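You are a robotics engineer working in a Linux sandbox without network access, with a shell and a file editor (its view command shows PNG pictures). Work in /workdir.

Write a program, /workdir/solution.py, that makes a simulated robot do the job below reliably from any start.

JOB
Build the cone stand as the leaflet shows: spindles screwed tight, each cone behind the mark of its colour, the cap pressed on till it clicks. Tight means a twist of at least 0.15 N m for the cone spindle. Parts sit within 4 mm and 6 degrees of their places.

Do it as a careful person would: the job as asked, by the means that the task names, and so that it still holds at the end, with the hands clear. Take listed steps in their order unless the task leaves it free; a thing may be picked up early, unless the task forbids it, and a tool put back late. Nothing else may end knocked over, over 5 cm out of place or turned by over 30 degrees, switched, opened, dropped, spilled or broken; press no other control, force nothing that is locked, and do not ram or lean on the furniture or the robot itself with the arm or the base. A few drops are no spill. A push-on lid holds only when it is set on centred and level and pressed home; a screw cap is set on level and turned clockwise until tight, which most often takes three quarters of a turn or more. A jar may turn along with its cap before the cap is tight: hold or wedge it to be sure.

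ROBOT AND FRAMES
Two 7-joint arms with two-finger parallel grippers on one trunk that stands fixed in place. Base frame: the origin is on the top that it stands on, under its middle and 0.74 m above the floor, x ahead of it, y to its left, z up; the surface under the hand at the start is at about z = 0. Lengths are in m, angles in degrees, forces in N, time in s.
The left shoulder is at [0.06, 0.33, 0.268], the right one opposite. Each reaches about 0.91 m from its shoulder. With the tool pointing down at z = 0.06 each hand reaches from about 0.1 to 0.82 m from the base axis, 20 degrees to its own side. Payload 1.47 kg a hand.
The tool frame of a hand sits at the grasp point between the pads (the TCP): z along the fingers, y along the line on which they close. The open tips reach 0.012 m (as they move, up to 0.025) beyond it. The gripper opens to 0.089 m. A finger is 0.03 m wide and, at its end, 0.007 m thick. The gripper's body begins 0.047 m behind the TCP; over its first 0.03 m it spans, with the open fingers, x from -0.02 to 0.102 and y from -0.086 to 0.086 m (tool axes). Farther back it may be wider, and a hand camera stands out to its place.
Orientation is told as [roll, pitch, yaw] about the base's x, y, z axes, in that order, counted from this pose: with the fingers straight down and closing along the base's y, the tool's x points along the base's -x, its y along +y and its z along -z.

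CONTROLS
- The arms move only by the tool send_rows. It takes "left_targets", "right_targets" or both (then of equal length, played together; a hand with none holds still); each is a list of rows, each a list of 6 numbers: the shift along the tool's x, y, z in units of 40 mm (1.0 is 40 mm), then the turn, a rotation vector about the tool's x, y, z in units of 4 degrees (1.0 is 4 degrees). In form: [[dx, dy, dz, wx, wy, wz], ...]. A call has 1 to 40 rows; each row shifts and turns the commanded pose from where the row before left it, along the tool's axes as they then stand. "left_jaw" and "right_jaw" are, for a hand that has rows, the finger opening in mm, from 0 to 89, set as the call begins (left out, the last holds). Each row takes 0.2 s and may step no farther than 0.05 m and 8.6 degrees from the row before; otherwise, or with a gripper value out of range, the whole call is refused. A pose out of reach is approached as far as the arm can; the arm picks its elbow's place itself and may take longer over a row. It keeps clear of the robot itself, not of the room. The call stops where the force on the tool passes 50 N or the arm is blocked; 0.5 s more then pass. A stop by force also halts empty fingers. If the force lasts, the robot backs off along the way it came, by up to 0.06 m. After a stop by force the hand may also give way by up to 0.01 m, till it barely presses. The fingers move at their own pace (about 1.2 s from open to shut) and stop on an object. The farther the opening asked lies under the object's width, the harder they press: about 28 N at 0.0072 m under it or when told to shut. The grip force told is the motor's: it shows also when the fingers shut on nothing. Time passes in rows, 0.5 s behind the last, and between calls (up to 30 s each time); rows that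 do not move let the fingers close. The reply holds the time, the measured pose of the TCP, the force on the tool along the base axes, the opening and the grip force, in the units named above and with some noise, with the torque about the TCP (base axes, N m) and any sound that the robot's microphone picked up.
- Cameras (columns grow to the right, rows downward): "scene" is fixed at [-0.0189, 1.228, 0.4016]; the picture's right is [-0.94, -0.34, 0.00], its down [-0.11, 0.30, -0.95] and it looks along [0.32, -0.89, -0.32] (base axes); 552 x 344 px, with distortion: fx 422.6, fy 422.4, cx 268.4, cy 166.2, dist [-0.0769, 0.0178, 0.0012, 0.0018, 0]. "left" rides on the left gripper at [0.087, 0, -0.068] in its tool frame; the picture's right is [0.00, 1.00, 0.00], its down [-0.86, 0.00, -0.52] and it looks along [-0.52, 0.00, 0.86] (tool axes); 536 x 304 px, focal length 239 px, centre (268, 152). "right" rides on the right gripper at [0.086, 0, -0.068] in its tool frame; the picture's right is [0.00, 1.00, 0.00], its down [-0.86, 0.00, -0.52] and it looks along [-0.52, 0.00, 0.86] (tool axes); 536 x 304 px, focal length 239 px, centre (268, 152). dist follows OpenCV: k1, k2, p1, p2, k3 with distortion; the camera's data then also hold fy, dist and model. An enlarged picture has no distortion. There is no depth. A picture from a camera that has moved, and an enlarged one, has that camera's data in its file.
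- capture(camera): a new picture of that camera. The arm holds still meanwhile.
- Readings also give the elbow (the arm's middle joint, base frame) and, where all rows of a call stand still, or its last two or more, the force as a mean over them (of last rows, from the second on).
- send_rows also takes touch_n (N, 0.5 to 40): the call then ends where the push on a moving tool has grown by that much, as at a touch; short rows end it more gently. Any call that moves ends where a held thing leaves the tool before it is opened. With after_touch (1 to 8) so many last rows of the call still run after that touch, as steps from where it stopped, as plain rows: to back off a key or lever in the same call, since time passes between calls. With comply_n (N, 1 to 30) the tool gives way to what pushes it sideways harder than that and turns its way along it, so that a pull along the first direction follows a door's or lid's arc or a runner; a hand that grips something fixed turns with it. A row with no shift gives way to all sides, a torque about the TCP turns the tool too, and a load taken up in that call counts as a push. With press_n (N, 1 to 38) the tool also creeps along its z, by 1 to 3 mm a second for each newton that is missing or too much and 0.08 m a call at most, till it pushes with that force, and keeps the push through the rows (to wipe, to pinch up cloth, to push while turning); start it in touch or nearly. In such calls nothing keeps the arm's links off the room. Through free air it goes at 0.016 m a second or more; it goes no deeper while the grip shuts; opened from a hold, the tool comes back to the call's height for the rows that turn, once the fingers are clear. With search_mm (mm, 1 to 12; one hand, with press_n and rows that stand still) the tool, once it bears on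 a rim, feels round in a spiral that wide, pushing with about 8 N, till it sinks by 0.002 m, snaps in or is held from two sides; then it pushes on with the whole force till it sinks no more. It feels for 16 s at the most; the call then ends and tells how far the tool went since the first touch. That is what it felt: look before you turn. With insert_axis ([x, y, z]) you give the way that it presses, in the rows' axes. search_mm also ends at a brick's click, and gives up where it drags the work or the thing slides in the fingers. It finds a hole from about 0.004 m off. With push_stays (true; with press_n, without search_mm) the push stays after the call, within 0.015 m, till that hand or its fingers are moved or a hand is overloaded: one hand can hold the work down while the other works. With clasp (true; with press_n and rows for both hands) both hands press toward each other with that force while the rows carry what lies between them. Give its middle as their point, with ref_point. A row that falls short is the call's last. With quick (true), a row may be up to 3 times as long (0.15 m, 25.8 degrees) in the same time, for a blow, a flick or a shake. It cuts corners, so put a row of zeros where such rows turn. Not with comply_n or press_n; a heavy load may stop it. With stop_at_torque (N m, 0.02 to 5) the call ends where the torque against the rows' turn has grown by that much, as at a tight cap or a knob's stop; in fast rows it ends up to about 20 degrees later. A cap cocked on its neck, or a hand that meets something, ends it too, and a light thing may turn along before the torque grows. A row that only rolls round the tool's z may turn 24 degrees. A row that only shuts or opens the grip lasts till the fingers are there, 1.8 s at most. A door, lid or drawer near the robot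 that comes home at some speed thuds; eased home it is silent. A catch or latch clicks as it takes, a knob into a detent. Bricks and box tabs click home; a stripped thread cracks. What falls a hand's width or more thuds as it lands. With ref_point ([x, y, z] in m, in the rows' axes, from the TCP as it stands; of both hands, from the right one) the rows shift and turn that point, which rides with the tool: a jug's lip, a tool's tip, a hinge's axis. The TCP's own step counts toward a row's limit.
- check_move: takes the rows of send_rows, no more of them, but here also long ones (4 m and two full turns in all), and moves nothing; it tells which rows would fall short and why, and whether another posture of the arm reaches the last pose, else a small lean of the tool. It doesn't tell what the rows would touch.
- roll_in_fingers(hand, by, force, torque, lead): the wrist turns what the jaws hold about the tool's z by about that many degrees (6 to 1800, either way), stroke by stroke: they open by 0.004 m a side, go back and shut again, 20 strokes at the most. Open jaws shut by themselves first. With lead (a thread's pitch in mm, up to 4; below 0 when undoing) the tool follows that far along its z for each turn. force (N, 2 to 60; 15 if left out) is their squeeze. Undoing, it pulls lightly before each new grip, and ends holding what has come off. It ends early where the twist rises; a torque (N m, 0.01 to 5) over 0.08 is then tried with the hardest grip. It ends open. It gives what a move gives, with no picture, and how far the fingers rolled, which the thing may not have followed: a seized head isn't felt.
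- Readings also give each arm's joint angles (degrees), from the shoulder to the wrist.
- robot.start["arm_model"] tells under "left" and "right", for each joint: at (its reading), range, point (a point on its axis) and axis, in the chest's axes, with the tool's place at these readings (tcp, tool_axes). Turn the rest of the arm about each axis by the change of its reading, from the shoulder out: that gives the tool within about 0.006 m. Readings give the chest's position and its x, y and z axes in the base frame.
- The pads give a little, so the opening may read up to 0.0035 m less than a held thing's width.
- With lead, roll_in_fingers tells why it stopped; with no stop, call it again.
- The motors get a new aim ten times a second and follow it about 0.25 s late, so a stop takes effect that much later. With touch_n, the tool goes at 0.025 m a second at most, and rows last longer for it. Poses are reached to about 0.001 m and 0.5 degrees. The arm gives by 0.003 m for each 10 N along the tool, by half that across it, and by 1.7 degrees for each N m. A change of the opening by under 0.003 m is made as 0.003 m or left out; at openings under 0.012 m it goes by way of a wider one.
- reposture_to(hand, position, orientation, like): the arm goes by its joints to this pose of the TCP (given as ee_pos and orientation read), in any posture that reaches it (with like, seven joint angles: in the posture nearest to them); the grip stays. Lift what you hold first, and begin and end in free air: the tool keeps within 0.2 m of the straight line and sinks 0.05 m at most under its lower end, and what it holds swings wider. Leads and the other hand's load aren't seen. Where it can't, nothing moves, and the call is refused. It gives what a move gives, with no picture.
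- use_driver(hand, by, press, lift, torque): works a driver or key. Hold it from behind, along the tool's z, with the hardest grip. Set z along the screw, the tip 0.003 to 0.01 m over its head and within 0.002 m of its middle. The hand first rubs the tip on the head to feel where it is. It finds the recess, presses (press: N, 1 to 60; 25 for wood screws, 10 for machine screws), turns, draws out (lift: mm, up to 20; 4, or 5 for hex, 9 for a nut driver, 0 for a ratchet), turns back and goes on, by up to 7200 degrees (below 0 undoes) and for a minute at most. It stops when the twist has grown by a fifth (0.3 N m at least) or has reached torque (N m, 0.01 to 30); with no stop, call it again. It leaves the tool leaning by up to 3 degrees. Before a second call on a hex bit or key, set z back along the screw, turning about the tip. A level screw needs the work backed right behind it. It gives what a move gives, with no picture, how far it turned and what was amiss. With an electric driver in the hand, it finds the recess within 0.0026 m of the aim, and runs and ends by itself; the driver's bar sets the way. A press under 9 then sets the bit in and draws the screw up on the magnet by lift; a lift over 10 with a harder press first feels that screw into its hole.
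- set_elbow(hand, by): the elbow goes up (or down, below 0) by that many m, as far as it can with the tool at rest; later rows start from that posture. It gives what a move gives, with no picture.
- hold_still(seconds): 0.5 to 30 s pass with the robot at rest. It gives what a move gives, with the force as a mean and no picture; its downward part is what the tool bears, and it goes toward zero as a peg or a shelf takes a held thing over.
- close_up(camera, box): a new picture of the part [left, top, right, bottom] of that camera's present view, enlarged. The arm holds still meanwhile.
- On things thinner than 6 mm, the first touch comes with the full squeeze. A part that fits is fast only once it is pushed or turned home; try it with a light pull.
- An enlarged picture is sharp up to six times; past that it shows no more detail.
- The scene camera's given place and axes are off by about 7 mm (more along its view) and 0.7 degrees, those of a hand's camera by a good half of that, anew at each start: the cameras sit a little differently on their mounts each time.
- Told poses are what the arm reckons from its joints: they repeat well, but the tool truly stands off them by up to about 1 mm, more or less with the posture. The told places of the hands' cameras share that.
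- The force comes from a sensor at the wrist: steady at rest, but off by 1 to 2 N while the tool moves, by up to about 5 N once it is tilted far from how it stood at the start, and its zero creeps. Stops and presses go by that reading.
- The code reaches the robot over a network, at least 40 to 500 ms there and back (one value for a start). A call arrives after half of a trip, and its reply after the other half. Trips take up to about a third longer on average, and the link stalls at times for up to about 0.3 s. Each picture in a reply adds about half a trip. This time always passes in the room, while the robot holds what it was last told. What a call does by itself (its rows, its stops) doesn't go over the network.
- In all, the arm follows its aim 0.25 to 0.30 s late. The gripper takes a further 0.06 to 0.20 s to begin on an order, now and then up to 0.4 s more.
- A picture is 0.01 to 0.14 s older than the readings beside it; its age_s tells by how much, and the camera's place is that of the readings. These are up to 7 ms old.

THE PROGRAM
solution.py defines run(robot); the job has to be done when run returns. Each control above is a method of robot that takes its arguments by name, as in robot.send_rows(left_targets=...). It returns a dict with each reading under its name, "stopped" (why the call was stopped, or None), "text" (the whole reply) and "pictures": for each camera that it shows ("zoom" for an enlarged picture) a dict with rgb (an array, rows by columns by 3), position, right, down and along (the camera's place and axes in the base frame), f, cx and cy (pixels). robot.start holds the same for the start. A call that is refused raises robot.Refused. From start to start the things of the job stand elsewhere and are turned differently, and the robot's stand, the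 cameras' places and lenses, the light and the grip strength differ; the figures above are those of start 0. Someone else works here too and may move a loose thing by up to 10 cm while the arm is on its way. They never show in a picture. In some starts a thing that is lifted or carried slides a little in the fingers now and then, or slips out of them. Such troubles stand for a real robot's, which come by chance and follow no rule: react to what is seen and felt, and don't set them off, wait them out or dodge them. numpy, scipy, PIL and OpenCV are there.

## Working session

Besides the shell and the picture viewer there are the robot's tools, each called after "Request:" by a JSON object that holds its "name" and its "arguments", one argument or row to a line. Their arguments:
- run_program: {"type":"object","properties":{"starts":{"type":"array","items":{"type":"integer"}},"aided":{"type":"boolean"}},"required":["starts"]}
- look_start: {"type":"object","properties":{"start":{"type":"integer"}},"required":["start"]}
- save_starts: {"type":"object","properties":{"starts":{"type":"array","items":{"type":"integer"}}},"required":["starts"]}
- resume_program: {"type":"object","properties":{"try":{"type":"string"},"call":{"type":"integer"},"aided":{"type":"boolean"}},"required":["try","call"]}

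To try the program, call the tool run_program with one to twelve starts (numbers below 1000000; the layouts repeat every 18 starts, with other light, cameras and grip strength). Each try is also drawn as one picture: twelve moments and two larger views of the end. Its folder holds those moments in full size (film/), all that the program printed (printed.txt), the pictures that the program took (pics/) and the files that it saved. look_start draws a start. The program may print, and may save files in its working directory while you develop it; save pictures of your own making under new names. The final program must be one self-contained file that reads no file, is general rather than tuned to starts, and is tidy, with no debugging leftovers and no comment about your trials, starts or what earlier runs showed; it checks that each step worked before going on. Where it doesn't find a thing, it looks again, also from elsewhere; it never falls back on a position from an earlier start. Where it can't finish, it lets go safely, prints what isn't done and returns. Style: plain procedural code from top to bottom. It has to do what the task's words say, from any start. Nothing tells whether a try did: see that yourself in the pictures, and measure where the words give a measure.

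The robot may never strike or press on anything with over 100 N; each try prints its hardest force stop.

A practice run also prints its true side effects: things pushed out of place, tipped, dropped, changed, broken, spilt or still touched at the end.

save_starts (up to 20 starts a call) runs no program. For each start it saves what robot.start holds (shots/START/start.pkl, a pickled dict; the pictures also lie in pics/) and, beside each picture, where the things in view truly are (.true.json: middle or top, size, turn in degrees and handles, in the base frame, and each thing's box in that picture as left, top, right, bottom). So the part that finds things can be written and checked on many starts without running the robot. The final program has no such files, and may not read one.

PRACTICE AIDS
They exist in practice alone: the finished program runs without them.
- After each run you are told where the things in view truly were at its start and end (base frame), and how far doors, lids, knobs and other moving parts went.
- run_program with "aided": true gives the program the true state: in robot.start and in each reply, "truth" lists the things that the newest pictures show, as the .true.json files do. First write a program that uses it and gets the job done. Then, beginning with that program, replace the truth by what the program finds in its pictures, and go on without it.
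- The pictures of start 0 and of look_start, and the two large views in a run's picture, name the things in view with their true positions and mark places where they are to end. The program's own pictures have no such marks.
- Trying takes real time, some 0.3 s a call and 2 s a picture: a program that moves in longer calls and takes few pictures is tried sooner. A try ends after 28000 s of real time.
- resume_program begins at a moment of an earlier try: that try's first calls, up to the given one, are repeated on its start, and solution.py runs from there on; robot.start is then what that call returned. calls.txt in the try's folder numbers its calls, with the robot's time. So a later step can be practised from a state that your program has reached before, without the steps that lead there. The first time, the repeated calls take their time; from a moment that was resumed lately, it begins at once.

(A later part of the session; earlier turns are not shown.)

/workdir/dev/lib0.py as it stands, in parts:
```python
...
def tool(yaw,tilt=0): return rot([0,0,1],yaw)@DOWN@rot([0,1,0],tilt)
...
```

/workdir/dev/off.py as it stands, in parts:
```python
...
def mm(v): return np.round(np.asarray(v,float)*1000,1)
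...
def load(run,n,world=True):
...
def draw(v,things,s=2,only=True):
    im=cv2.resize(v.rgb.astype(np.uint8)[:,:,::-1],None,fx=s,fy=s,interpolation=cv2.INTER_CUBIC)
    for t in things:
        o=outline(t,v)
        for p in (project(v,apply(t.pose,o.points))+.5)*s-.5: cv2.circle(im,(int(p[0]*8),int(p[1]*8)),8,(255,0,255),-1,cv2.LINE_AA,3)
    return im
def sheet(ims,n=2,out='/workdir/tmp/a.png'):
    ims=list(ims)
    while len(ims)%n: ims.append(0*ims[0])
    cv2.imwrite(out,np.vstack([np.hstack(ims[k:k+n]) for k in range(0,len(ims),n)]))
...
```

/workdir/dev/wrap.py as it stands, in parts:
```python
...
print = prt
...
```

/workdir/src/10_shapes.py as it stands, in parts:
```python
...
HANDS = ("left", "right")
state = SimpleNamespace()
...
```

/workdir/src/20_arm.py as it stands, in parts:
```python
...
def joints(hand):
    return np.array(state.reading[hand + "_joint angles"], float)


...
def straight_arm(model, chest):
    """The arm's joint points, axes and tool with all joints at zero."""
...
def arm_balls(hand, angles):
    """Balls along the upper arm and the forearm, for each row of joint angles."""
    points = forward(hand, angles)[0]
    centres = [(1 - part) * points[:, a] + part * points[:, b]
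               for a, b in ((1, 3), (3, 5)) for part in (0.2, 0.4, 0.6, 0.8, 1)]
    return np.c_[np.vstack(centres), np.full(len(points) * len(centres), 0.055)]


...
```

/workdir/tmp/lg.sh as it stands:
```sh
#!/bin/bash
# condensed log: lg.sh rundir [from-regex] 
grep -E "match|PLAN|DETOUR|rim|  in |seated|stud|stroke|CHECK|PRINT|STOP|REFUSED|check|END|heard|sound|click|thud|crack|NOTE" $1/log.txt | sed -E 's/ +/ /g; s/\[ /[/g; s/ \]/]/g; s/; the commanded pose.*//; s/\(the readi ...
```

```bash
cd /workdir; W=150 tmp/lg.sh runs/018_start44 | grep -vE "match .* sup (1.00|0.9)" | head -150
```

```text
CHECKPOINT 54 surveyed real 168
PLAN pick dish right tilt 0 cost 0.0 at [154.4 217.3 0.] lean 0 [79. 23. 1. 106. -1. 51. 0.]
#57 reposture_to {'like': [79, 23, 1, 106, -1, 51, 0]} REFUSED the robot refused: it found no way there; nothing moved
PRINT Trouble: no clear way for the right hand.
PLAN pick dish right tilt 0 cost 0.0 at [397.6 137. 0.] lean 0 [53. 27. 1. 100. -1. 53. 0.]
 rim [-0.3 0.1] sunk 4.9 [0. 0. -0.1]
#82 t153 send_r r {targets: 15, touch_n: 4} p[224.1 -64.8 47.5] F[-0.3, -0.1, 0.4] M[0.0, -0.04, 0.0] g23.1 q[56 -8 3 161 1 27 -12] STOP stopped in ro
 seated dish [224.1 -64.6 17.9] lean 0.0
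CHECKPOINT 85 done dish real 295
PLAN pick dish right tilt -20 cost 2.2 at [154.4 217.3 0.] lean 0 [69. 37. 3. 84. 14. 73. 45.]
 match o13 v24 dish sup 0.76 n 102 share 0.93 d [-0.5 -0.2 0.] [0. 0. -0.] at [153.7 215.9 0.]
 match o14 v25 dish sup 0.59 n 96 share 0.87 d [-0.3 -0.2 0.] [0. 0. -0.] at [153.4 215.7 0.]
#99 check right hand would fall short: row 1, 2, 3, 4, 5 (row 1: the arm would meet the other arm; short by 0.011 m and 0.0 degrees; no clear posture 
 match o15 v26 dish sup 0.75 n 97 share 0.88 d [1.4 -0. 0.4] [0. 1.3 -0.] at [226.3 -233.7 85.8]
 rim [0.8 0.3] sunk 5.2 [-0.2 0. 0.]
#112 t197 send_r r {targets: 16, touch_n: 4} p[232.5 -230.1 52.2] F[-0.2, 0.0, 0.8] M[-0.03, 0.0, 0.03] g23.1 q[30 -13 0 163 0 53 0] STOP stopped in r
 seated dish [225.5 -234.2 18.5] lean 0.2
CHECKPOINT 115 done dish real 391
PLAN pick spindle right tilt -20 cost 0.7 at [204.6 -413.2 0.] lean 0 [-29. -33. -0. 156. -0. 78. 0.]
 match o23 v34 base sup 0.85 n 87 share 0.55 d [0.6 -0.6 0.] [0. 0. 0.1] at [224.1 -150.2 0.]
#140 t237 send_r r {targets: 12, touch_n: 3} p[225.9 -60.5 125.6] F[0.0, 0.0, 0.6] M[-0.01, -0.02, 0.02] g18.4 q[61 -5 0 139 -4 66 -7] STOP stopped in
 rim [0.3 -0.3] sunk 5.1 [0. 0. 0.6]
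#141 t238 send_r r {targets: 5, touch_n: 3} p[225.9 -60.5 125.6] F[-0.1, 0.0, 0.5] M[-0.03, 0.0, 0.02] g18.4 q[61 -5 0 139 -4 66 -7] STOP stopped in r
 seated spindle [224.2 -65.5 39.3] lean 0.2
CHECKPOINT 144 before tighten real 477
 stroke -110
 stroke 110
#196 t358 send_r r {targets: 17, stop_at_torque: 0.1} p[224.4 -65.2 119.6] F[-1.1, 0.4, 0.6] M[-0.09, 0.03, -0.1] g18.0 q[46 -22 13 157 7 44 55] STOP 
NOTE twist 0.25 rest 0.01
PRINT The spindle is tight at 0.25 N m.
CHECKPOINT 208 done spindle real 765
PLAN pick spindle right tilt -105 cost 0.9 at [294.1 -385.1 13.3] lean 94 [-13. -33. -1. 166. 3. 59. 15.]
DETOUR to [120.8 119.1 13.3] lean 94 cost 5.3 [85. 12. -4. 131. -17. 38. -75.]
#229 t408 send_r r {targets: 12, touch_n: 2} p[161.1 111.9 29.5] F[0.2, 0.4, 1.1] M[-0.06, 0.04, -0.01] g21.8 q[83 18 -2 132 -20 33 -71] STOP stopped 
 seated spindle [121.1 119.4 13.3] lean 93.8
PLAN pick spindle right tilt -55 cost 2.8 at [119.6 115.4 13.3] lean 94 [-1. 39. 61. 117. 2. 58. -114.]
 match o36 v49 base sup 0.55 n 14 share 0.05 d [3.9 -0.8 0.] [0. 0. -0.5] at [223.2 -154.5 0.]
#258 t448 send_r r {targets: 12, touch_n: 3} p[237.6 -219.6 98.8] F[-0.4, 0.5, 0.5] M[-0.03, -0.04, 0.05] g20.1 q[29 12 12 135 -9 89 -3] STOP stopped 
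 rim [0.2 0.2] sunk 4.1 [-0.4 0.5 0.5]
#259 t449 send_r r {targets: 5, touch_n: 3} p[237.6 -219.6 98.9] F[-0.1, 0.6, 0.6] M[-0.05, -0.02, 0.05] g20.1 q[29 12 12 135 -9 89 -3] STOP stopped i
 seated spindle [224.1 -235.5 40.4] lean 0.2
CHECKPOINT 262 before tighten real 926
 stroke -110
 stroke 110
#318 t582 send_r r {targets: 17, stop_at_torque: 0.1} p[224.9 -235.1 120.1] F[-0.1, 1.2, 0.9] M[-0.07, 0.07, -0.23] g18.0 q[15 -60 18 177 18 63 60] ST
NOTE twist 0.28 rest 0.01
PRINT The spindle is tight at 0.28 N m.
CHECKPOINT 331 done spindle real 1260
PLAN pick yellow cone right tilt 0 cost 0.1 at [406.5 -179.2 0.] lean 0 [26. -17. -2. 135. -1. 63. 3.]
 match o40 v54 yellow cone sup 0.89 n 195 share 0.85 d [0.3 -0.3 0.] [0. 0. 0.] at [406.9 -179.5 0.]
 match o41 v55 yellow cone sup 0.84 n 180 share 0.83 d [0.2 -0.1 0.] [0. 0. 0.] at [407.1 -179.6 0.]
 match o42 v56 yellow cone sup 0.81 n 154 share 0.76 d [-0.1 -0.1 0.] [0. 0. 0.] at [407. -179.7 0.]
 match o44 v58 base sup 0.81 n 80 share 0.52 d [0.3 -0.5 0.] [0. 0. 0.2] at [224.2 -150. 0.]
 rim [0.1 0.1] sunk 5.3 [-0.2 0.4 -0.7]
#356 t639 send_r r {targets: 2, touch_n: 4} p[224.6 -64.6 164.6] F[0.1, 0.1, 1.1] M[-0.04, 0.03, 0.0] g51.7 q[58 -27 1 153 0 53 -12] STOP stopped in r
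 seated yellow cone [224.3 -64.6 20.8] lean 0.2
 match o45 v59 yellow cone sup 0.89 n 164 share 0.71 d [-0.1 0.2 1.] [-0.1 -0.3 0.] at [224.1 -64.9 21.]
CHECKPOINT 359 done yellow cone real 1355
PLAN pick red cone right tilt 0 cost 0.1 at [406. -39.1 0.] lean 0 [44. -3. -4. 120. -0. 63. 16.]
 match o46 v61 red cone sup 0.88 n 194 share 0.85 d [0.4 -0.2 0.] [0. 0. 0.] at [406.4 -39.3 0.]
 match o47 v62 red cone sup 0.85 n 180 share 0.83 d [0.1 0.1 0.] [0. 0. 0.] at [406.5 -39.2 0.]
 match o48 v63 red cone sup 0.77 n 153 share 0.75 d [-0.1 0. 0.] [0. 0. 0.] at [406.4 -39.2 0.]
 match o49 v64 red cone sup 0.83 n 138 share 0.69 d [0.2 -0. 0.1] [0. -0.3 -0.] at [223.9 -235. 171.9]
 match o50 v64 red cone sup 0.83 n 138 share 0.69 d [-0.1 0. 0.5] [0.1 -0.2 -0.] at [223.8 -235. 171.5]
 match o51 v64 red cone sup 0.83 n 138 share 0.69 d [-0.3 -0. 0.7] [0.1 -0.1 -0.] at [223.8 -235. 171.3]
 rim [1. 0.7] sunk 5.3 [0. 0.4 -0.6]
#382 t683 send_r r {targets: 3, touch_n: 4} p[225.4 -234.3 164.2] F[0.2, 0.2, 1.2] M[-0.08, -0.04, 0.02] g52.4 q[29 -63 1 172 1 70 -1] STOP stopped in
 seated red cone [226.6 -233.7 20.7] lean 0.3
 match o53 v66 red cone sup 0.86 n 163 share 0.71 d [-0.4 0. 0.8] [-0.3 -0.1 -0.] at [224.9 -234.3 20.8]
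CHECKPOINT 385 done red cone real 1449
PLAN pick lower pole right tilt 0 cost 0.1 at [384.9 -274.6 12.] lean 0 [10. -28. -0. 142. 0. 66. 10.]
 match o55 v69 lower pole sup 0.82 n 121 share 0.91 d [0.5 -0.4 -0.] [-0. 0.1 1.4] at [384.9 -274.7 12.]
 match o56 v70 lower pole sup 0.70 n 115 share 0.91 d [0. -0.2 -0.] [0. -0.1 1.5] at [384.9 -274.8 12.]
 rim [0.4 -0.3] sunk 6.0 [0. 0.6 -0.4]
#408 t719 send_r r {targets: 18, touch_n: 4} p[224.1 -150.9 160.6] F[-0.1, 0.3, 0.6] M[-0.12, 0.02, 0.01] g16.0 q[48 -44 0 165 0 60 -42] STOP stopped 
 seated lower pole [224.5 -150.4 20.1] lean 0.3
 match o59 v73 lower pole sup 0.76 n 119 share 0.87 d [-0.1 -0.3 -0.2] [-0. -0. 0.4] at [224. -149.8 17.8]
CHECKPOINT 411 done lower pole real 1524
PLAN pick upper pole right tilt 0 cost 0.1 at [385.1 -363.7 12.] lean 0 [-5. -28. -0. 143. -0. 65. -4.]
 match o60 v75 upper pole sup 0.85 n 207 share 0.85 d [-1.4 -0.6 0.] [0.1 0.2 0.9] at [383.7 -364.3 12.]
 match o63 v78 upper pole sup 0.89 n 125 share 0.62 d [0.2 0. 0.1] [-0.2 0.4 -0.] at [225. -148.2 212.8]
 match o65 v78 upper pole sup 0.86 n 121 share 0.60 d [-1.1 0.2 1.4] [-0.2 1. 0.] at [225.1 -148.3 211.6]
 match o66 v79 lower pole sup 0.89 n 74 share 0.51 d [0.1 -0.5 0.] [-0. 0.1 0.4] at [223.8 -149.9 18.]
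 rim [0.7 -0.4] sunk 6.0 [0.2 0.1 -0.7]
 seated upper pole [224.6 -150.8 139.6] lean 0.2
CHECKPOINT 438 done upper pole real 1601
PLAN pick bar right tilt 0 cost 1.4 at [185.7 -531.1 0.] lean 0 [-58. -40. -0. 171. -0. 49. 88.]
 match o68 v82 bar sup 0.89 n 149 share 0.90 d [0.1 -0.7 0.] [0. 0. -0.2] at [185.8 -531.8 0.]
NOTE inspect 84 bar sup 0.89 share 0.82 [185.4 -531.9 0.]
 match o70 v85 bar sup 0.66 n 138 share 0.70 d [-0.3 -0.2 -0.] [-0. 0. -0.] at [223.8 -150.6 348.6]
 match o71 v85 bar sup 0.78 n 139 share 0.72 d [-0.1 -0.2 2.9] [0. 1.7 -0.1] at [223.8 -150.1 345.8]
 match o72 v85 bar sup 0.77 n 141 share 0.73 d [-0.3 -0.2 3.] [0.1 0.9 -0.1] at [223.8 -150.4 345.6]
 match o73 v86 upper pole sup 0.85 n 181 share 0.66 d [0. -0. -0.] [-0.2 -0.1 -0.4] at [224.1 -150. 140.]
 rim [0.9 -0.4] sunk 5.3 [0.1 0.5 -0.1]
#468 t802 send_r r {targets: 16, touch_n: 4} p[225.1 -150.4 310.9] F[0.1, 0.6, 1.0] M[-0.09, 0.0, 0.01] g24.1 q[46 -46 1 141 0 87 -43] STOP stopped in
 seated bar [224.8 -150.3 280.2] lean 0.4
 match o74 v87 bar sup 0.75 n 137 share 0.82 d [0.3 -0. 0.6] [0. -0.3 0.3] at [224.5 -150.5 280.7]
CHECKPOINT 471 done bar real 1712
PLAN pick cap right tilt -30 cost 3.8 at [108. -257.1 0.] lean 0 [69. -30. -0. 165. -3. 74. -4.]
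#483 check right hand would fall short: row 1, 2, 3, 4, 5 (row 1: the arm would meet the robot's body; short by 0.03 m and 0.0 degrees; another postur
 match o79 v93 upper pole sup 0.88 n 66 share 0.23 d [-0. -0.1 -0.1] [0.2 0.1 1.1] at [223.7 -150.1 140.]
 rim [1. 0.4] sunk 6.3 [0.2 0.5 0.8]
#500 t848 send_r r {targets: 1} p[231.8 -141.4 328.1] F[-0.3, 0.2, 11.0] M[-0.12, 0.13, 0.02] g24.5 q[48 -18 1 118 -1 110 -3] heard: snap
 seated cap [225.5 -148.7 296.4] lean 0.1
CHECKPOINT 505 done cap real 1829
NOTE inspect 95 red cone sup 0.65 share 0.17 [225.1 -233.7 20.]
NOTE inspect 96 red cone sup 0.95 share 0.27 [225.4 -233.4 20.]
NOTE inspect 97 red cone sup 0.0 share 0.0 [224.4 -234.9 20.]
NOTE inspect 95 yellow cone sup 0.96 share 0.47 [223.8 -64.7 20.]
NOTE inspect 96 yellow cone sup 0.79 share 0.29 [224. -63.9 20.]
NOTE inspect 97 yellow cone sup 1.0 share 0.39 [224.1 -64.6 20.]
NOTE inspect 95 dish sup 0.8 share 0.3 [225.9 -234.7 18.]
NOTE inspect 96 dish sup 0.95 share 0.38 [226. -234. 18.]
NOTE inspect 97 dish sup 0.0 share 0.12 [224.4 -234.9 18.]
NOTE inspect 95 dish sup 0.94 share 0.53 [224.2 -64.9 18.]
NOTE inspect 96 dish sup 1.0 share 0.5 [224.8 -64.2 18.]
NOTE inspect 97 dish sup 0.76 share 0.52 [223.4 -63.4 18.]
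NOTE inspect 95 bar sup 0.76 share 0.41 [223.5 -150.9 280.]
NOTE inspect 96 bar sup 0.6 share 0.39 [224.3 -150.4 280.]
NOTE inspect 97 bar sup 0.78 share 0.19 [226.4 -151.5 280.]
NOTE inspect 95 lower pole sup 0.0 share 0.0 [223.8 -149.9 18.]
NOTE inspect 96 lower pole sup 0.0 share 0.09 [223.8 -149.9 18.]
NOTE inspect 97 lower pole sup 0.0 share 0.09 [223.8 -149.9 18.]
NOTE inspect 95 upper pole sup 0.0 share 0.02 [223.7 -150.1 140.]
NOTE inspect 96 upper pole sup 0.85 share 0.18 [224.1 -150. 140.]
NOTE inspect 97 upper pole sup 0.65 share 0.14 [224.1 -149.9 140.]
NOTE inspect 95 spindle sup 0.0 share 0.0 [224.4 -234.9 32.]
NOTE inspect 96 spindle sup 0.0 share 0.0 [224.4 -234.9 32.]
NOTE inspect 97 spindle sup 0.0 share 0.0 [224.4 -234.9 32.]
NOTE inspect 95 spindle sup 0.0 share 0.0 [224.2 -64.9 32.]
NOTE inspect 96 spindle sup 0.0 share 0.0 [224.2 -64.9 32.]
NOTE inspect 97 spindle sup 0.0 share 0.0 [224.2 -64.9 32.]
NOTE inspect 95 cap sup 0.55 share 0.6 [224.2 -150.6 296.]
NOTE inspect 96 cap sup 0.0 share 0.0 [223.7 -150.5 296.]
NOTE inspect 97 cap sup 0.0 share 0.0 [223.7 -150.5 296.]
END real 1864 calls 520 views 98
```

```bash
cd /workdir && W=150 tmp/lg.sh runs/018_start49 | grep -vE "match .* sup (1.00|0.9)" | head -80; cat tmp/t3.py
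```

```text
CHECKPOINT 82 surveyed real 346
PLAN pick dish left tilt 0 cost 0.0 at [63.1 763.3 0.] lean 0 [-97. 3. 8. 134. -1. 43. 2.]
 rim [0.2 0.2] sunk 5.4 [0.2 0.1 -0.1]
#107 t218 send_r l {targets: 15, touch_n: 4} p[224.6 535.5 47.8] F[0.2, 0.4, 0.4] M[-0.05, 0.01, -0.01] g24.4 q[-51 -18 -1 170 0 28 -1] STOP stopped i
 seated dish [224.3 535.2 17.9] lean 0.1
CHECKPOINT 110 done dish real 457
PLAN pick dish left tilt -20 cost 0.7 at [301.2 799.4 0.] lean 0 [-64. 42. -1. 74. 3. 84. 6.]
 rim [0.1 0.1] sunk 5.8 [-0.3 0.1 -0.4]
#136 t265 send_r l {targets: 16, touch_n: 4} p[232.4 366. 51.] F[-0.5, 0.0, 0.1] M[0.02, -0.12, -0.03] g23.2 q[-12 -21 0 170 0 51 -1] STOP stopped in 
 seated dish [224.5 364.6 18.1] lean 0.0
CHECKPOINT 139 done dish real 557
PLAN pick spindle left tilt -105 cost 1.1 at [240.7 163.9 13.3] lean 94 [45. -34. -0. 167. -11. 55. -45.]
DETOUR to [268.7 700.5 13.3] lean 94 cost 5.6 [-66. 8. 4. 137. -21. 35. -82.]
#162 t317 send_r l {targets: 12, touch_n: 2} p[236.2 725.2 29.9] F[-0.6, -0.1, 0.6] M[0.04, -0.12, -0.02] g21.6 q[-61 14 -2 138 -24 28 -79] STOP stopp
 seated spindle [268.6 701. 13.3] lean 93.8
PLAN pick spindle left tilt -65 cost 2.4 at [272.2 704.9 13.3] lean 94 [-135. 27. 56. 120. 4. 58. -119.]
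 match o27 v48 base sup 0.84 n 177 share 0.58 d [0.8 -0.8 0.] [0. 0. 0.3] at [224.5 448.4 0.]
#189 t365 send_r l {targets: 13, touch_n: 3} p[238.4 549.4 97.8] F[-1.8, -0.2, -2.0] M[-0.16, 0.01, 0.06] g20.8 q[-50 32 0 109 0 104 -1] STOP stopped 
 rim [-0.1 0.] sunk 0.6 [-1.8 -0.2 -2.]
#191 t369 send_r l {targets: 9, touch_n: 3} p[238.4 550. 93.7] F[-2.2, 0.0, -1.7] M[-0.14, 0.0, 0.04] g20.8 q[-50 33 0 109 -1 104 0] STOP stopped in r
 rim [-0.6 0.7] sunk 4.6 [-2.2 0. -1.7]
#192 t370 send_r l {targets: 5, touch_n: 3} p[238.4 550. 93.7] F[-2.3, 0.0, -1.5] M[-0.14, 0.01, 0.01] g20.8 q[-50 33 0 109 -1 104 0] STOP stopped in 
 seated spindle [225.2 534.9 39.8] lean 0.3
CHECKPOINT 195 before tighten real 759
 match o29 v50 base sup 0.88 n 128 share 0.76 d [-0.8 -0.1 0.] [0. 0. 0.] at [225.3 450. 0.]
 stroke -110
 stroke 110
#221 t430 send_r l {targets: 17, stop_at_torque: 0.1} p[226.1 534.7 121.9] F[-0.2, 0.1, 0.6] M[-0.03, -0.05, 0.01] g18.4 q[-69 -35 20 165 15 49 90] ST
NOTE twist 0.03 rest -0.01
#274 t537 send_r l {targets: 17, stop_at_torque: 0.1} p[226.1 534.9 120.4] F[1.0, -0.3, 0.2] M[0.05, -0.02, -0.11] g18.0 q[-45 -33 -7 166 -5 48 -20] S
NOTE twist 0.26 rest 0.0
PRINT The spindle is tight at 0.26 N m.
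CHECKPOINT 289 done spindle real 1145
PRINT Trouble: there is no way to take the spindle.
PRINT Trouble: there is no way to take the spindle.
PRINT Trouble: there is no way to take the spindle.
PRINT Trouble: there is no way to take the spindle.
PRINT Trouble: there is no way to take the spindle.
PRINT Trouble: there is no way to take the spindle.
PRINT Trouble: there is no way to take the spindle.
PRINT Trouble: there is no way to take the spindle.
PRINT Not done: the spindle on the second stud.
PRINT Not done: the yellow cone on the first stud.
PRINT Not done: the red cone on the second stud.
PRINT Not done: the lower pole.
PRINT Not done: the upper pole.
PRINT Not done: the bar.
PRINT Not done: the cap.
END real 1236 calls 293 views 52
exec(open('/workdir/dev/off.py').read())
def show(p,what):
    k=p.pickup;pose=thing.pose@k.grasp
    print(f'   {thing.kind} {what} {k.hand[0]} cost {k.cost:.1f}/{p.cost:.1f} tilt {k.tilt} slant {lean(pose@DOWN):.0f} roll {np.degrees(np.arcsin(pose[2,1])):.0f} tip {apply(k.grasp,[0,0,.025])[2]*1e3:.0f} open {k.opening*1e3:.0f} q',k.angles.round().astype(int),'->',p.angles.round().astype(int),mm(p.goal[:2,3]) if what!='direct' else '')
def world(s):
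    st=pickle.load(open(f'/workdir/shots/{s}/start.pkl','rb'))
    state.reading=st;state.arms={h:straight_arm(st['arm_model'][h],st['chest position']) for h in HANDS};state.loads=dict.fromkeys(HANDS)
    state.things=truth_things(s);state.base=all_of('base')[0]
    lf=all_of('leaflet')
    if lf: state.things.append(new_thing('backdrop',shift(*lf[0].pose[:2,3])@turn(z=heading(state.base.pose[:,0]))))
    state.main='left' if state.base.pose[1,3]>0 else 'right';state.red_side=1
    state.area=ConvexHull([middle(t)[:2] for t in state.things if t.kind in GRIPS])
def pick(t,p):
    global thing
    thing=t;state.loads[p.hand]=None
def set_down(h,p):
    show(p,'stand' if lean(p.goal)<5 else 'lie');thing.pose=p.goal;thing.detours+=1
if __name__=='__main__':
  for s in eval(sys.argv[1]):
    world(s)
    print('layout',s,[(t.kind,mm(middle(t)[:2]).round().tolist(),round(lean(t.pose))) for t in state.things if t.kind in('spindle','cap')]);t0=time.time()
    make_room('bar');make_room('cap')
    for kind,side in open_steps():
        try:p=take_part(kind,side)
        except Failed as e: print('   FAIL',e);continue
        if p.cost>3.2 or lean(thing.pose)>30:show(p,'direct')
        thing.pose,thing.carrier,thing.side=p.goal,carrier_of(kind),side
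        if kind=='spindle':
            q=[c for c in pickups(thing) if c.hand==state.main and c.tilt==0]
            if not q or q[0].cost>3:print('      tighten',q and (round(q[0].cost,1),q[0].angles.round()))
    print('   time',round(time.time()-t0,1),flush=True)
```

View /workdir/runs/018_start49/film.png

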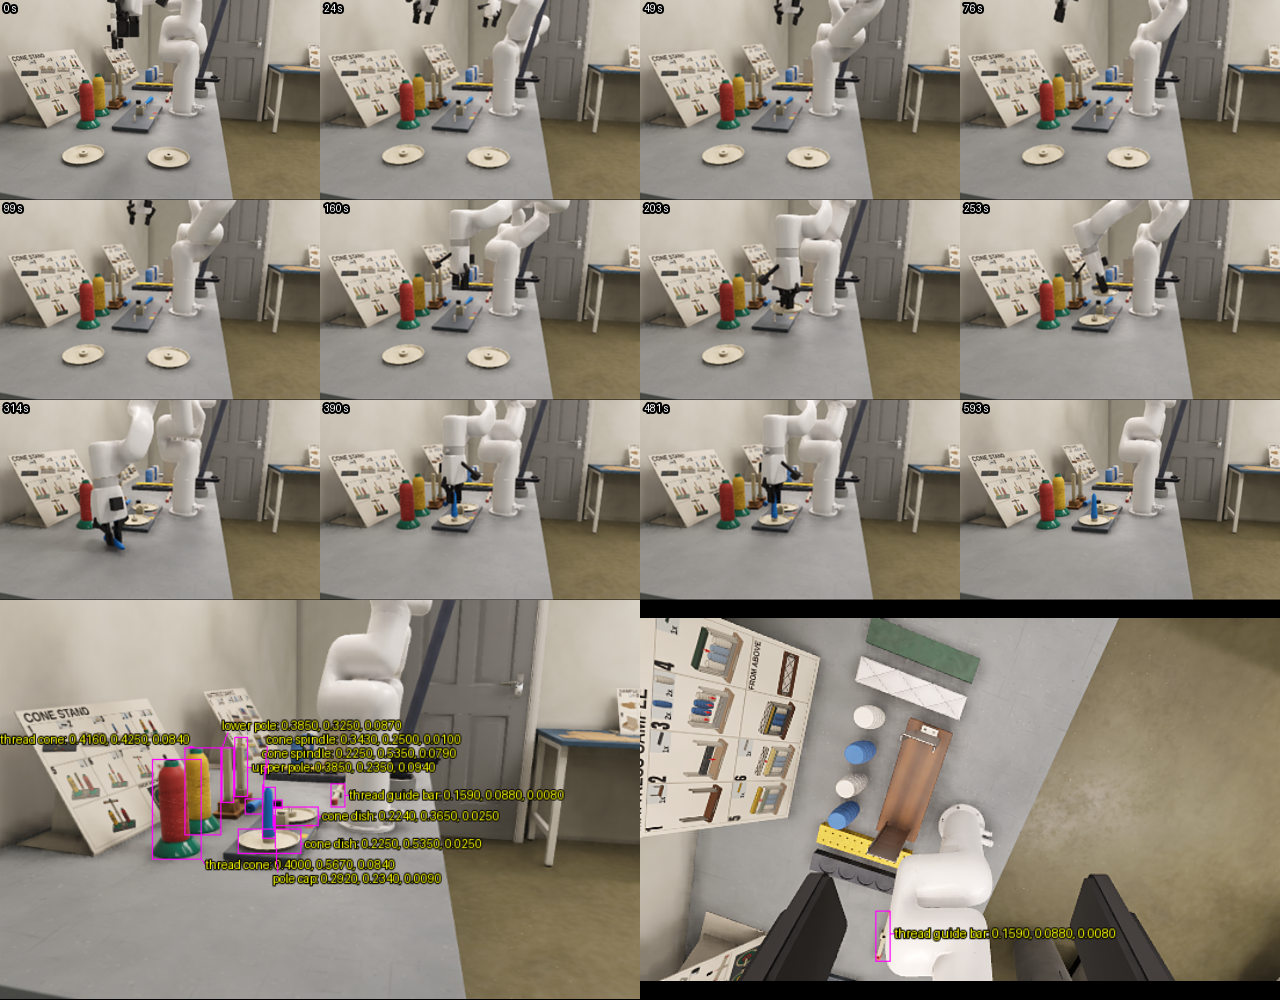

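```bash
cd /workdir && cat > tmp/p2.py <<'EOF'
exec(open('/workdir/dev/off.py').read())
ims=[]
for s,box in ((8,None),(9,None),(7,None),(17,None),(0,None),(10,None)):
    st=pickle.load(open(f'/workdir/shots/{s}/start.pkl','rb'));state.reading=st
    state.arms={h:straight_arm(st['arm_model'][h],st['chest position']) for h in HANDS}
    p=st['pictures']['scene'];R=np.array([p['right'],p['down'],p['along']]);K=np.array([[p['f'],0,p['cx']],[0,p.get('fy',p['f']),p['cy']],[0,0,1]])
    im=np.ascontiguousarray(np.asarray(p['rgb'])[:,:,::-1])
    def pr(P):
        L=(np.atleast_2d(P)-p['position'])@R.T
        return cv2.projectPoints(L,np.zeros(3),np.zeros(3),K,np.array(p.get('dist',[0]*5),float))[0][:,0],L[:,2]
    for h in HANDS:
        q=joints(h);B=arm_balls(h,q);px,d=pr(B[:,:3])
        for c,z,r in zip(px,d,B[:,3]):
            if z>.1 and abs(c).max()<2000: cv2.circle(im,tuple(c.astype(int)),int(r*p['f']/z),(0,160,0),1,cv2.LINE_AA)
        a=np.radians(q[0]*state.arms[h].signs[0]);ax=np.array([-np.sin(a),np.cos(a),0])
        for k,col in ((.07,(0,0,255)),(-.07,(255,0,0))):
            c,z=pr(state.arms[h].shoulder+k*ax)
            if z[0]>.1 and abs(c).max()<2000: cv2.circle(im,tuple(c[0].astype(int)),int(.055*p['f']/z[0]),col,1,cv2.LINE_AA)
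    ims.append(im)
sheet(ims,2)
print(state.arms['left'].points,state.arms['left'].signs,state.arms['right'].signs)
EOF
python3 tmp/p2.py
```

```text
[[ 0.06   0.33   0.268]
 [ 0.06   0.33   0.268]
 [ 0.06   0.33   0.561]
 [ 0.113  0.33   0.561]
 [ 0.035  0.33   0.904]
 [ 0.035  0.33   0.904]
 [-0.041  0.33   1.001]] [-1.  1. -1.  1. -1.  1. -1.] [1. 1. 1. 1. 1. 1. 1.]
```

View /workdir/tmp/a.png

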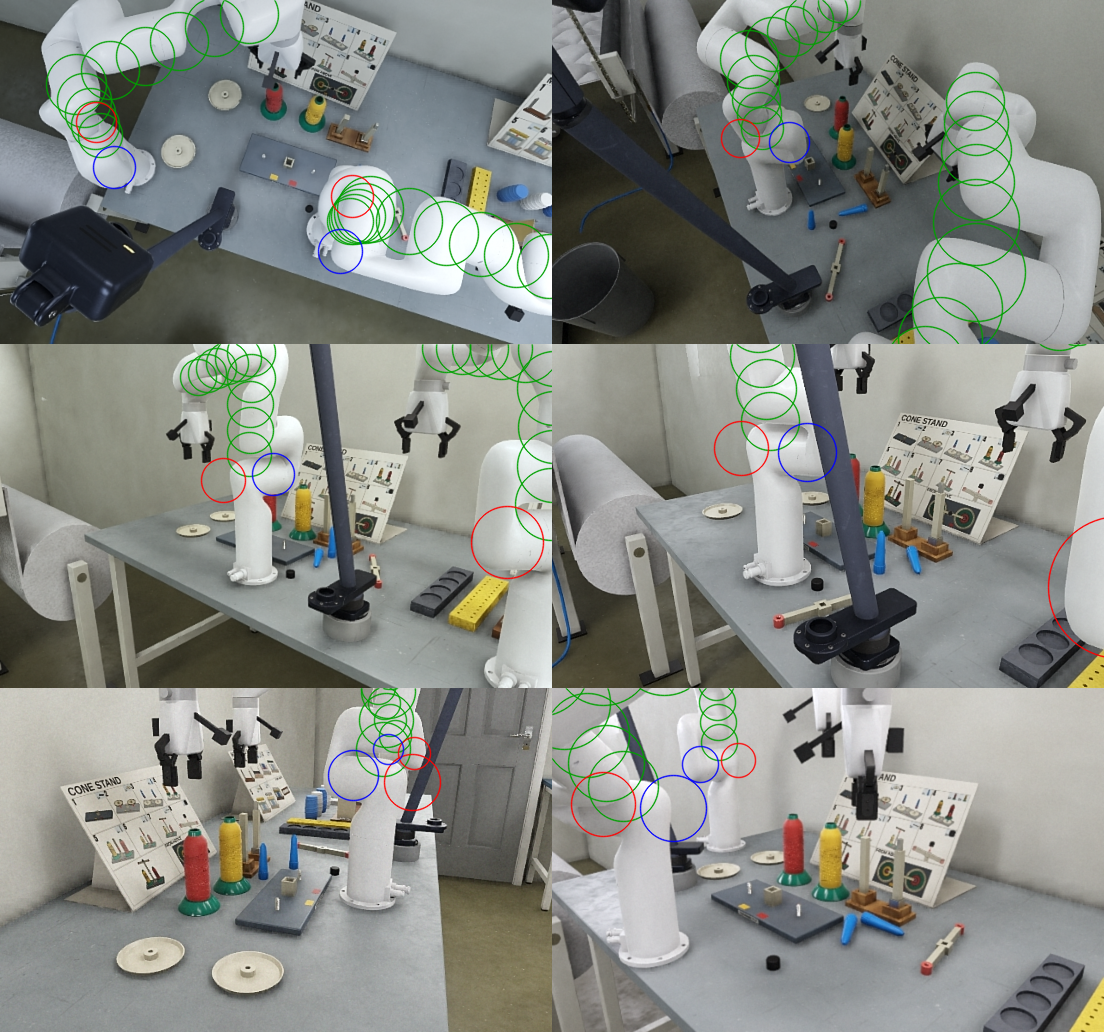

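```bash
cd /workdir && sed -n '1,70p' runs/018_start49/log.txt | grep -E "repost|match|CHECK" | cut -c1-150
```

```text
#3 t6 repost l {like: [-72, -51, 0, 133, 0, 83, 0]} p[145.6 586.5 399.9] F[0.0, -0.6, 0.5] M[0.08, 0.0, 0.01] g88.8 q[-71 -51  0 133  0 83  0]  
#6 t10 repost r {like: [41, -16, 3, 99, -1, 90, -68]} p[351.7 -48.4 450.2] F[0.0, 0.0, -0.1] M[-0.01, 0.01, -0.01] g88.8 q[ 40 -16  4 99 -1 90 -68]  
#7 t12 repost r {like: [43, -51, 0, 133, 0, 83, 0]} p[ 255.9 -144.5  399.1] F[0.0, -0.3, 0.2] M[0.02, 0.03, 0.0] g88.8 q[ 44 -51  0 133  0 83  0]  
#11 t18 repost l {like: [-21, -36, 0, 125, 0, 76, 0]} p[384.5 458.2 399.7] F[0.3, 0.0, 0.5] M[0.0, 0.05, 0.01] g88.8 q[-21 -36  0 125  0 76  0]  
#14 t23 repost l {like: [9, -26, 0, 118, 0, 73, 0]} p[455.6 270.5 399.9] F[0.2, 0.4, 0.0] M[-0.07, 0.03, -0.01] g88.8 q[ 8 -26  1 118  0 73  0]  
#17 t27 repost r {like: [6, -64, 0, 137, 0, 92, 0]} p[ 259.5 -310.8  400.4] F[-0.1, -0.1, 0.1] M[0.01, 0.0, 0.01] g88.8 q[ 6 -64  0 137  0 92  0]  
#18 t29 repost r {like: [-32, -64, 0, 137, 0, 92, 0]} p[ 228.7 -437.1  400.1] F[-0.1, -0.3, 0.4] M[0.05, 0.01, 0.01] g88.8 q[-31 -64  0 137  0 92  1] 
#19 t31 repost r {like: [-70, -64, 0, 137, 0, 92, 0]} p[ 128.1 -517.5  399.7] F[0.5, -0.3, 0.1] M[0.06, 0.08, -0.02] g88.8 q[-70 -64  0 137  0 93  0] 
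#22 t36 repost l {like: [-28, -22, 0, 115, 0, 72, 0]} p[436.9 526.3 401. ] F[0.3, 0.1, 0.4] M[-0.02, 0.07, 0.0] g88.8 q[-27 -21  0 114  0 72  0]  
#23 t38 repost l {like: [-63, -17, 0, 111, 0, 71, 0]} p[263.4 731.6 400.4] F[-0.2, -0.5, 0.6] M[0.05, -0.03, 0.01] g88.8 q[-61 -17 -2 110 -1 71  1]  
#26 t43 repost l {like: [-28, -28, 0, 118, 0, 75, 0]} p[402.2 516.5 411.5] F[0.2, -0.1, 0.7] M[0.01, 0.05, 0.01] g88.8 q[-28 -28 -1 118  0 75  0]  
#27 t46 repost l {like: [7, -39, 0, 125, 0, 79, 0]} p[387.5 293.  410.6] F[0.3, 0.4, 0.1] M[-0.05, 0.04, -0.02] g88.8 q[ 6 -39  0 125  0 79  0]  
#28 t48 repost l {like: [41, -50, 0, 132, 0, 83, 0]} p[266.9 147.8 399.9] F[0.2, 0.4, -0.2] M[-0.06, 0.02, -0.03] g88.8 q[ 41 -50  0 132  0 83  0]  
#31 t58 repost l {like: [10, -43, 0, 129, 0, 79, 0]} p[367.3 276.3 401.7] F[0.3, 0.4, 0.3] M[-0.05, 0.04, -0.03] g88.8 q[ 10 -43  0 129  0 79  0]  
#32 t60 repost l {like: [-21, -36, 0, 125, 0, 76, 0]} p[384.7 458.6 400.2] F[0.0, -0.2, 0.1] M[0.03, -0.01, 0.02] g88.8 q[-21 -36 -1 125  0 76  0]  
#35 t64 repost l {like: [9, -26, 0, 118, 0, 73, 0]} p[455.  270.2 399.6] F[0.2, 0.1, -0.2] M[-0.01, 0.03, 0.01] g88.8 q[ 8 -26  0 118  0 73  0]  
#38 t67 repost l {like: [-21, -26, 0, 118, 0, 73, 0]} p[431.6 476.3 400. ] F[0.4, 0.1, 0.0] M[-0.03, 0.05, 0.0] g88.8 q[-21 -26  0 118  0 73  0]  
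#39 t70 repost l {like: [-51, -26, 0, 118, 0, 73, 0]} p[309.9 641.9 399.6] F[0.2, -0.1, 0.6] M[0.0, 0.03, 0.01] g88.8 q[-53 -26  1 119  0 73  0]  
#42 t76 repost l {like: [-21, -36, 0, 125, 0, 76, 0]} p[385.5 458.  399.9] F[0.3, -0.3, 0.3] M[0.01, 0.06, 0.02] g88.8 q[-21 -36  0 125  0 76  0]  
#45 t81 repost l {like: [9, -26, 0, 118, 0, 73, 0]} p[454.2 271.7 400.5] F[0.7, 0.2, 0.2] M[-0.02, 0.1, -0.01] g88.8 q[ 8 -26  0 118  0 73  0]  
#48 t86 repost l {like: [-21, -26, 0, 118, 0, 73, 0]} p[431.7 477.8 400.1] F[0.4, 0.2, 0.5] M[-0.02, 0.06, 0.0] g88.8 q[-22 -26  0 118  0 73  0]  
#49 t88 repost l {like: [-51, -26, 0, 118, 0, 73, 0]} p[309.7 641.5 399.9] F[0.1, -0.4, 0.7] M[0.03, 0.02, 0.01] g88.8 q[-52 -26  1 119  0 73 -1]  
#52 t93 repost l {like: [-21, -61, 0, 136, 0, 90, 0]} p[264.7 410.5 400.4] F[0.2, 0.3, 0.4] M[-0.04, 0.04, 0.01] g88.8 q[-21 -61  0 136  0 90  1]  
#55 t98 repost l {like: [8, -51, 0, 132, 0, 84, 0]} p[326.4 289.5 403.8] F[0.9, 0.4, 0.1] M[-0.05, 0.15, -0.02] g88.8 q[ 8 -51  0 132  0 84  0]  
#56 t99 repost l {like: [39, -42, 0, 128, 0, 78, 0]} p[309.9 130.5 400. ] F[0.4, 0.6, -0.4] M[-0.11, 0.05, -0.05] g88.8 q[ 40 -42  0 128 -1 78  1]  
#59 t104 repost l {like: [-1, -42, 0, 128, 0, 78, 0]} p[379.3 339.  400.6] F[0.2, 0.0, 0.2] M[0.0, 0.03, 0.01] g88.8 q[ -1 -42  0 128  0 78  0]  
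#60 t106 repost l {like: [-41, -42, 0, 128, 0, 78, 0]} p[298.8 542.2 399.9] F[0.6, -0.3, 0.4] M[0.04, 0.08, 0.03] g88.8 q[-42 -42  0 129  0 78  0]  
#61 t108 repost l {like: [-81, -42, 0, 128, 0, 78, 0]} p[106.5 646.2 399.7] F[-0.5, -0.6, 0.7] M[0.06, -0.05, 0.0] g88.8 q[-80 -42 -1 128 -1 78  1]  
#64 t142 repost l {like: [-37, -59, 0, 152, 0, 87, 0]} p[216.6 448.3 275.7] F[-0.1, 0.1, 0.0] M[0.0, -0.01, -0.01] g88.8 q[-36 -60 -1 152  0 87  1]  
   match o0 v17 base sup 0.91 n 188 share 1.00 d [5.6 6.3 6.6] [-0.   0.2 -0. ] at [222.8 454.9   6.6]
#67 t146 repost l {like: [-48, -56, -1, 157, -1, 78, 69]} p[201.1 492.3 235.8] F[0.1, 0.2, 0.2] M[-0.03, 0.02, -0.02] g88.8 q[-48 -55 -1 157  0 78 69]
   match o1 v18 base sup 0.93 n 164 share 1.00 d [-0.7 -6.1  0. ] [-0.2 -0.   0.2] at [220.8 446.8   0. ]
#70 t151 repost l {like: [-25, -54, 0, 157, 0, 77, -69]} p[259.5 421.5 235.3] F[-0.1, 0.2, 0.0] M[-0.04, 0.0, -0.02] g88.8 q[-26 -54  1 157  1 77 -69]
   match o2 v19 base sup 0.97 n 181 share 1.00 d [ 0.4  0.8 -0.6] [-0.   0.   0.1] at [225.2 450.3  -0.6]
#73 t154 repost l {like: [-45, -62, 1, 173, 1, 69, -58]} p[195.6 461.4 156.3] F[0.1, -0.1, -0.1] M[0.03, 0.01, -0.01] g88.8 q[-45 -62  0 173  1 70 -59
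   match o3 v20 base sup 0.95 n 229 share 1.00 d [-0.3 -0.3  0.1] [-0.1 -0.1  0. ] at [224.9 449.3   0.1]
#76 t158 repost l {like: [-38, -55, 1, 172, 1, 63, -2]} p[224.2 453.6 144.9] F[-0.4, 0.1, 0.1] M[-0.02, -0.06, 0.0] g88.8 q[-37 -55  0 172  0 63 -1]  
   match o4 v21 base sup 0.96 n 192 share 1.00 d [-0.2  0.1 -0.2] [-0.1  0.   0. ] at [224.8 449.7  -0.2]
#80 t162 repost l {like: [-29, -65, 0, 174, 0, 71, 57]} p[218.7 419.3 156.4] F[0.1, -0.1, 0.2] M[0.01, 0.02, -0.02] g88.8 q[-29 -65  0 174  0 71 56]  
   match o5 v22 base sup 0.97 n 154 share 0.89 d [0.4 0.  0.2] [-0.1 -0.1  0.1] at [225.4 449.7   0.2]
CHECKPOINT 82 surveyed real 346
#83 t179 repost l {like: [-64, -31, 5, 154, 0, 57, 29]} p[206.4 591.6 179.5] F[0.1, -0.1, 0.0] M[0.01, 0.02, -0.02] g88.8 q[-63 -31  3 154  0 57 29]  
#84 t181 repost l {like: [-97, 3, 8, 134, -1, 43, 2]} p[ 62.3 763.2 113.8] F[0.0, -0.5, 0.1] M[0.08, 0.02, -0.01] g88.8 q[-90  3  0 134  0 43  1]  
```

```bash
cd /workdir && cat > tmp/s5.py <<'EOF'
exec(open('/workdir/dev/off.py').read())
run=(int(sys.argv[1]),int(sys.argv[2]))
n=0;V=[]
while True:
    v=load(run,n)
    if v.f>250: break
    print(n,v.hand,mm(v.tool[:3,3]),len(v.d['things']),v.d['things'][-1][0] if v.d['things'] else '');V.append(v);n+=1
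last=load(run,n)
sheet([cv2.resize(draw(v,[t for t in state.things if t.kind!='backdrop'],1),None,fx=.8,fy=.8) for v in V[4:] if v.hand==last.hand],3)
EOF
python3 tmp/s5.py 18 49
```

```text
0 left [186.5 710.  341.8] 0 
1 right [460.2  48.8 273.6] 0 
2 left [145.6 586.6 399.9] 0 
3 right [ 255.9 -144.4  400.1] 0 
4 left [385.4 458.4 399.7] 1 base
5 left [455.1 271.3 399.6] 1 base
6 left [261.9 732.1 400.1] 3 backdrop
7 left [266.9 147.8 399.9] 3 backdrop
8 left [384.6 457.7 400.5] 6 rack
9 left [454.7 271.  400.4] 6 rack
10 left [308.5 642.6 400.5] 6 rack
11 left [385.5 458.2 399.9] 7 dish
12 left [455.4 271.  400.3] 7 dish
13 left [309.4 642.7 399.8] 7 dish
14 left [264.8 410.5 400.1] 7 dish
15 left [310.2 131.3 399.9] 7 dish
16 left [107.3 646.3 400.3] 7 dish
```

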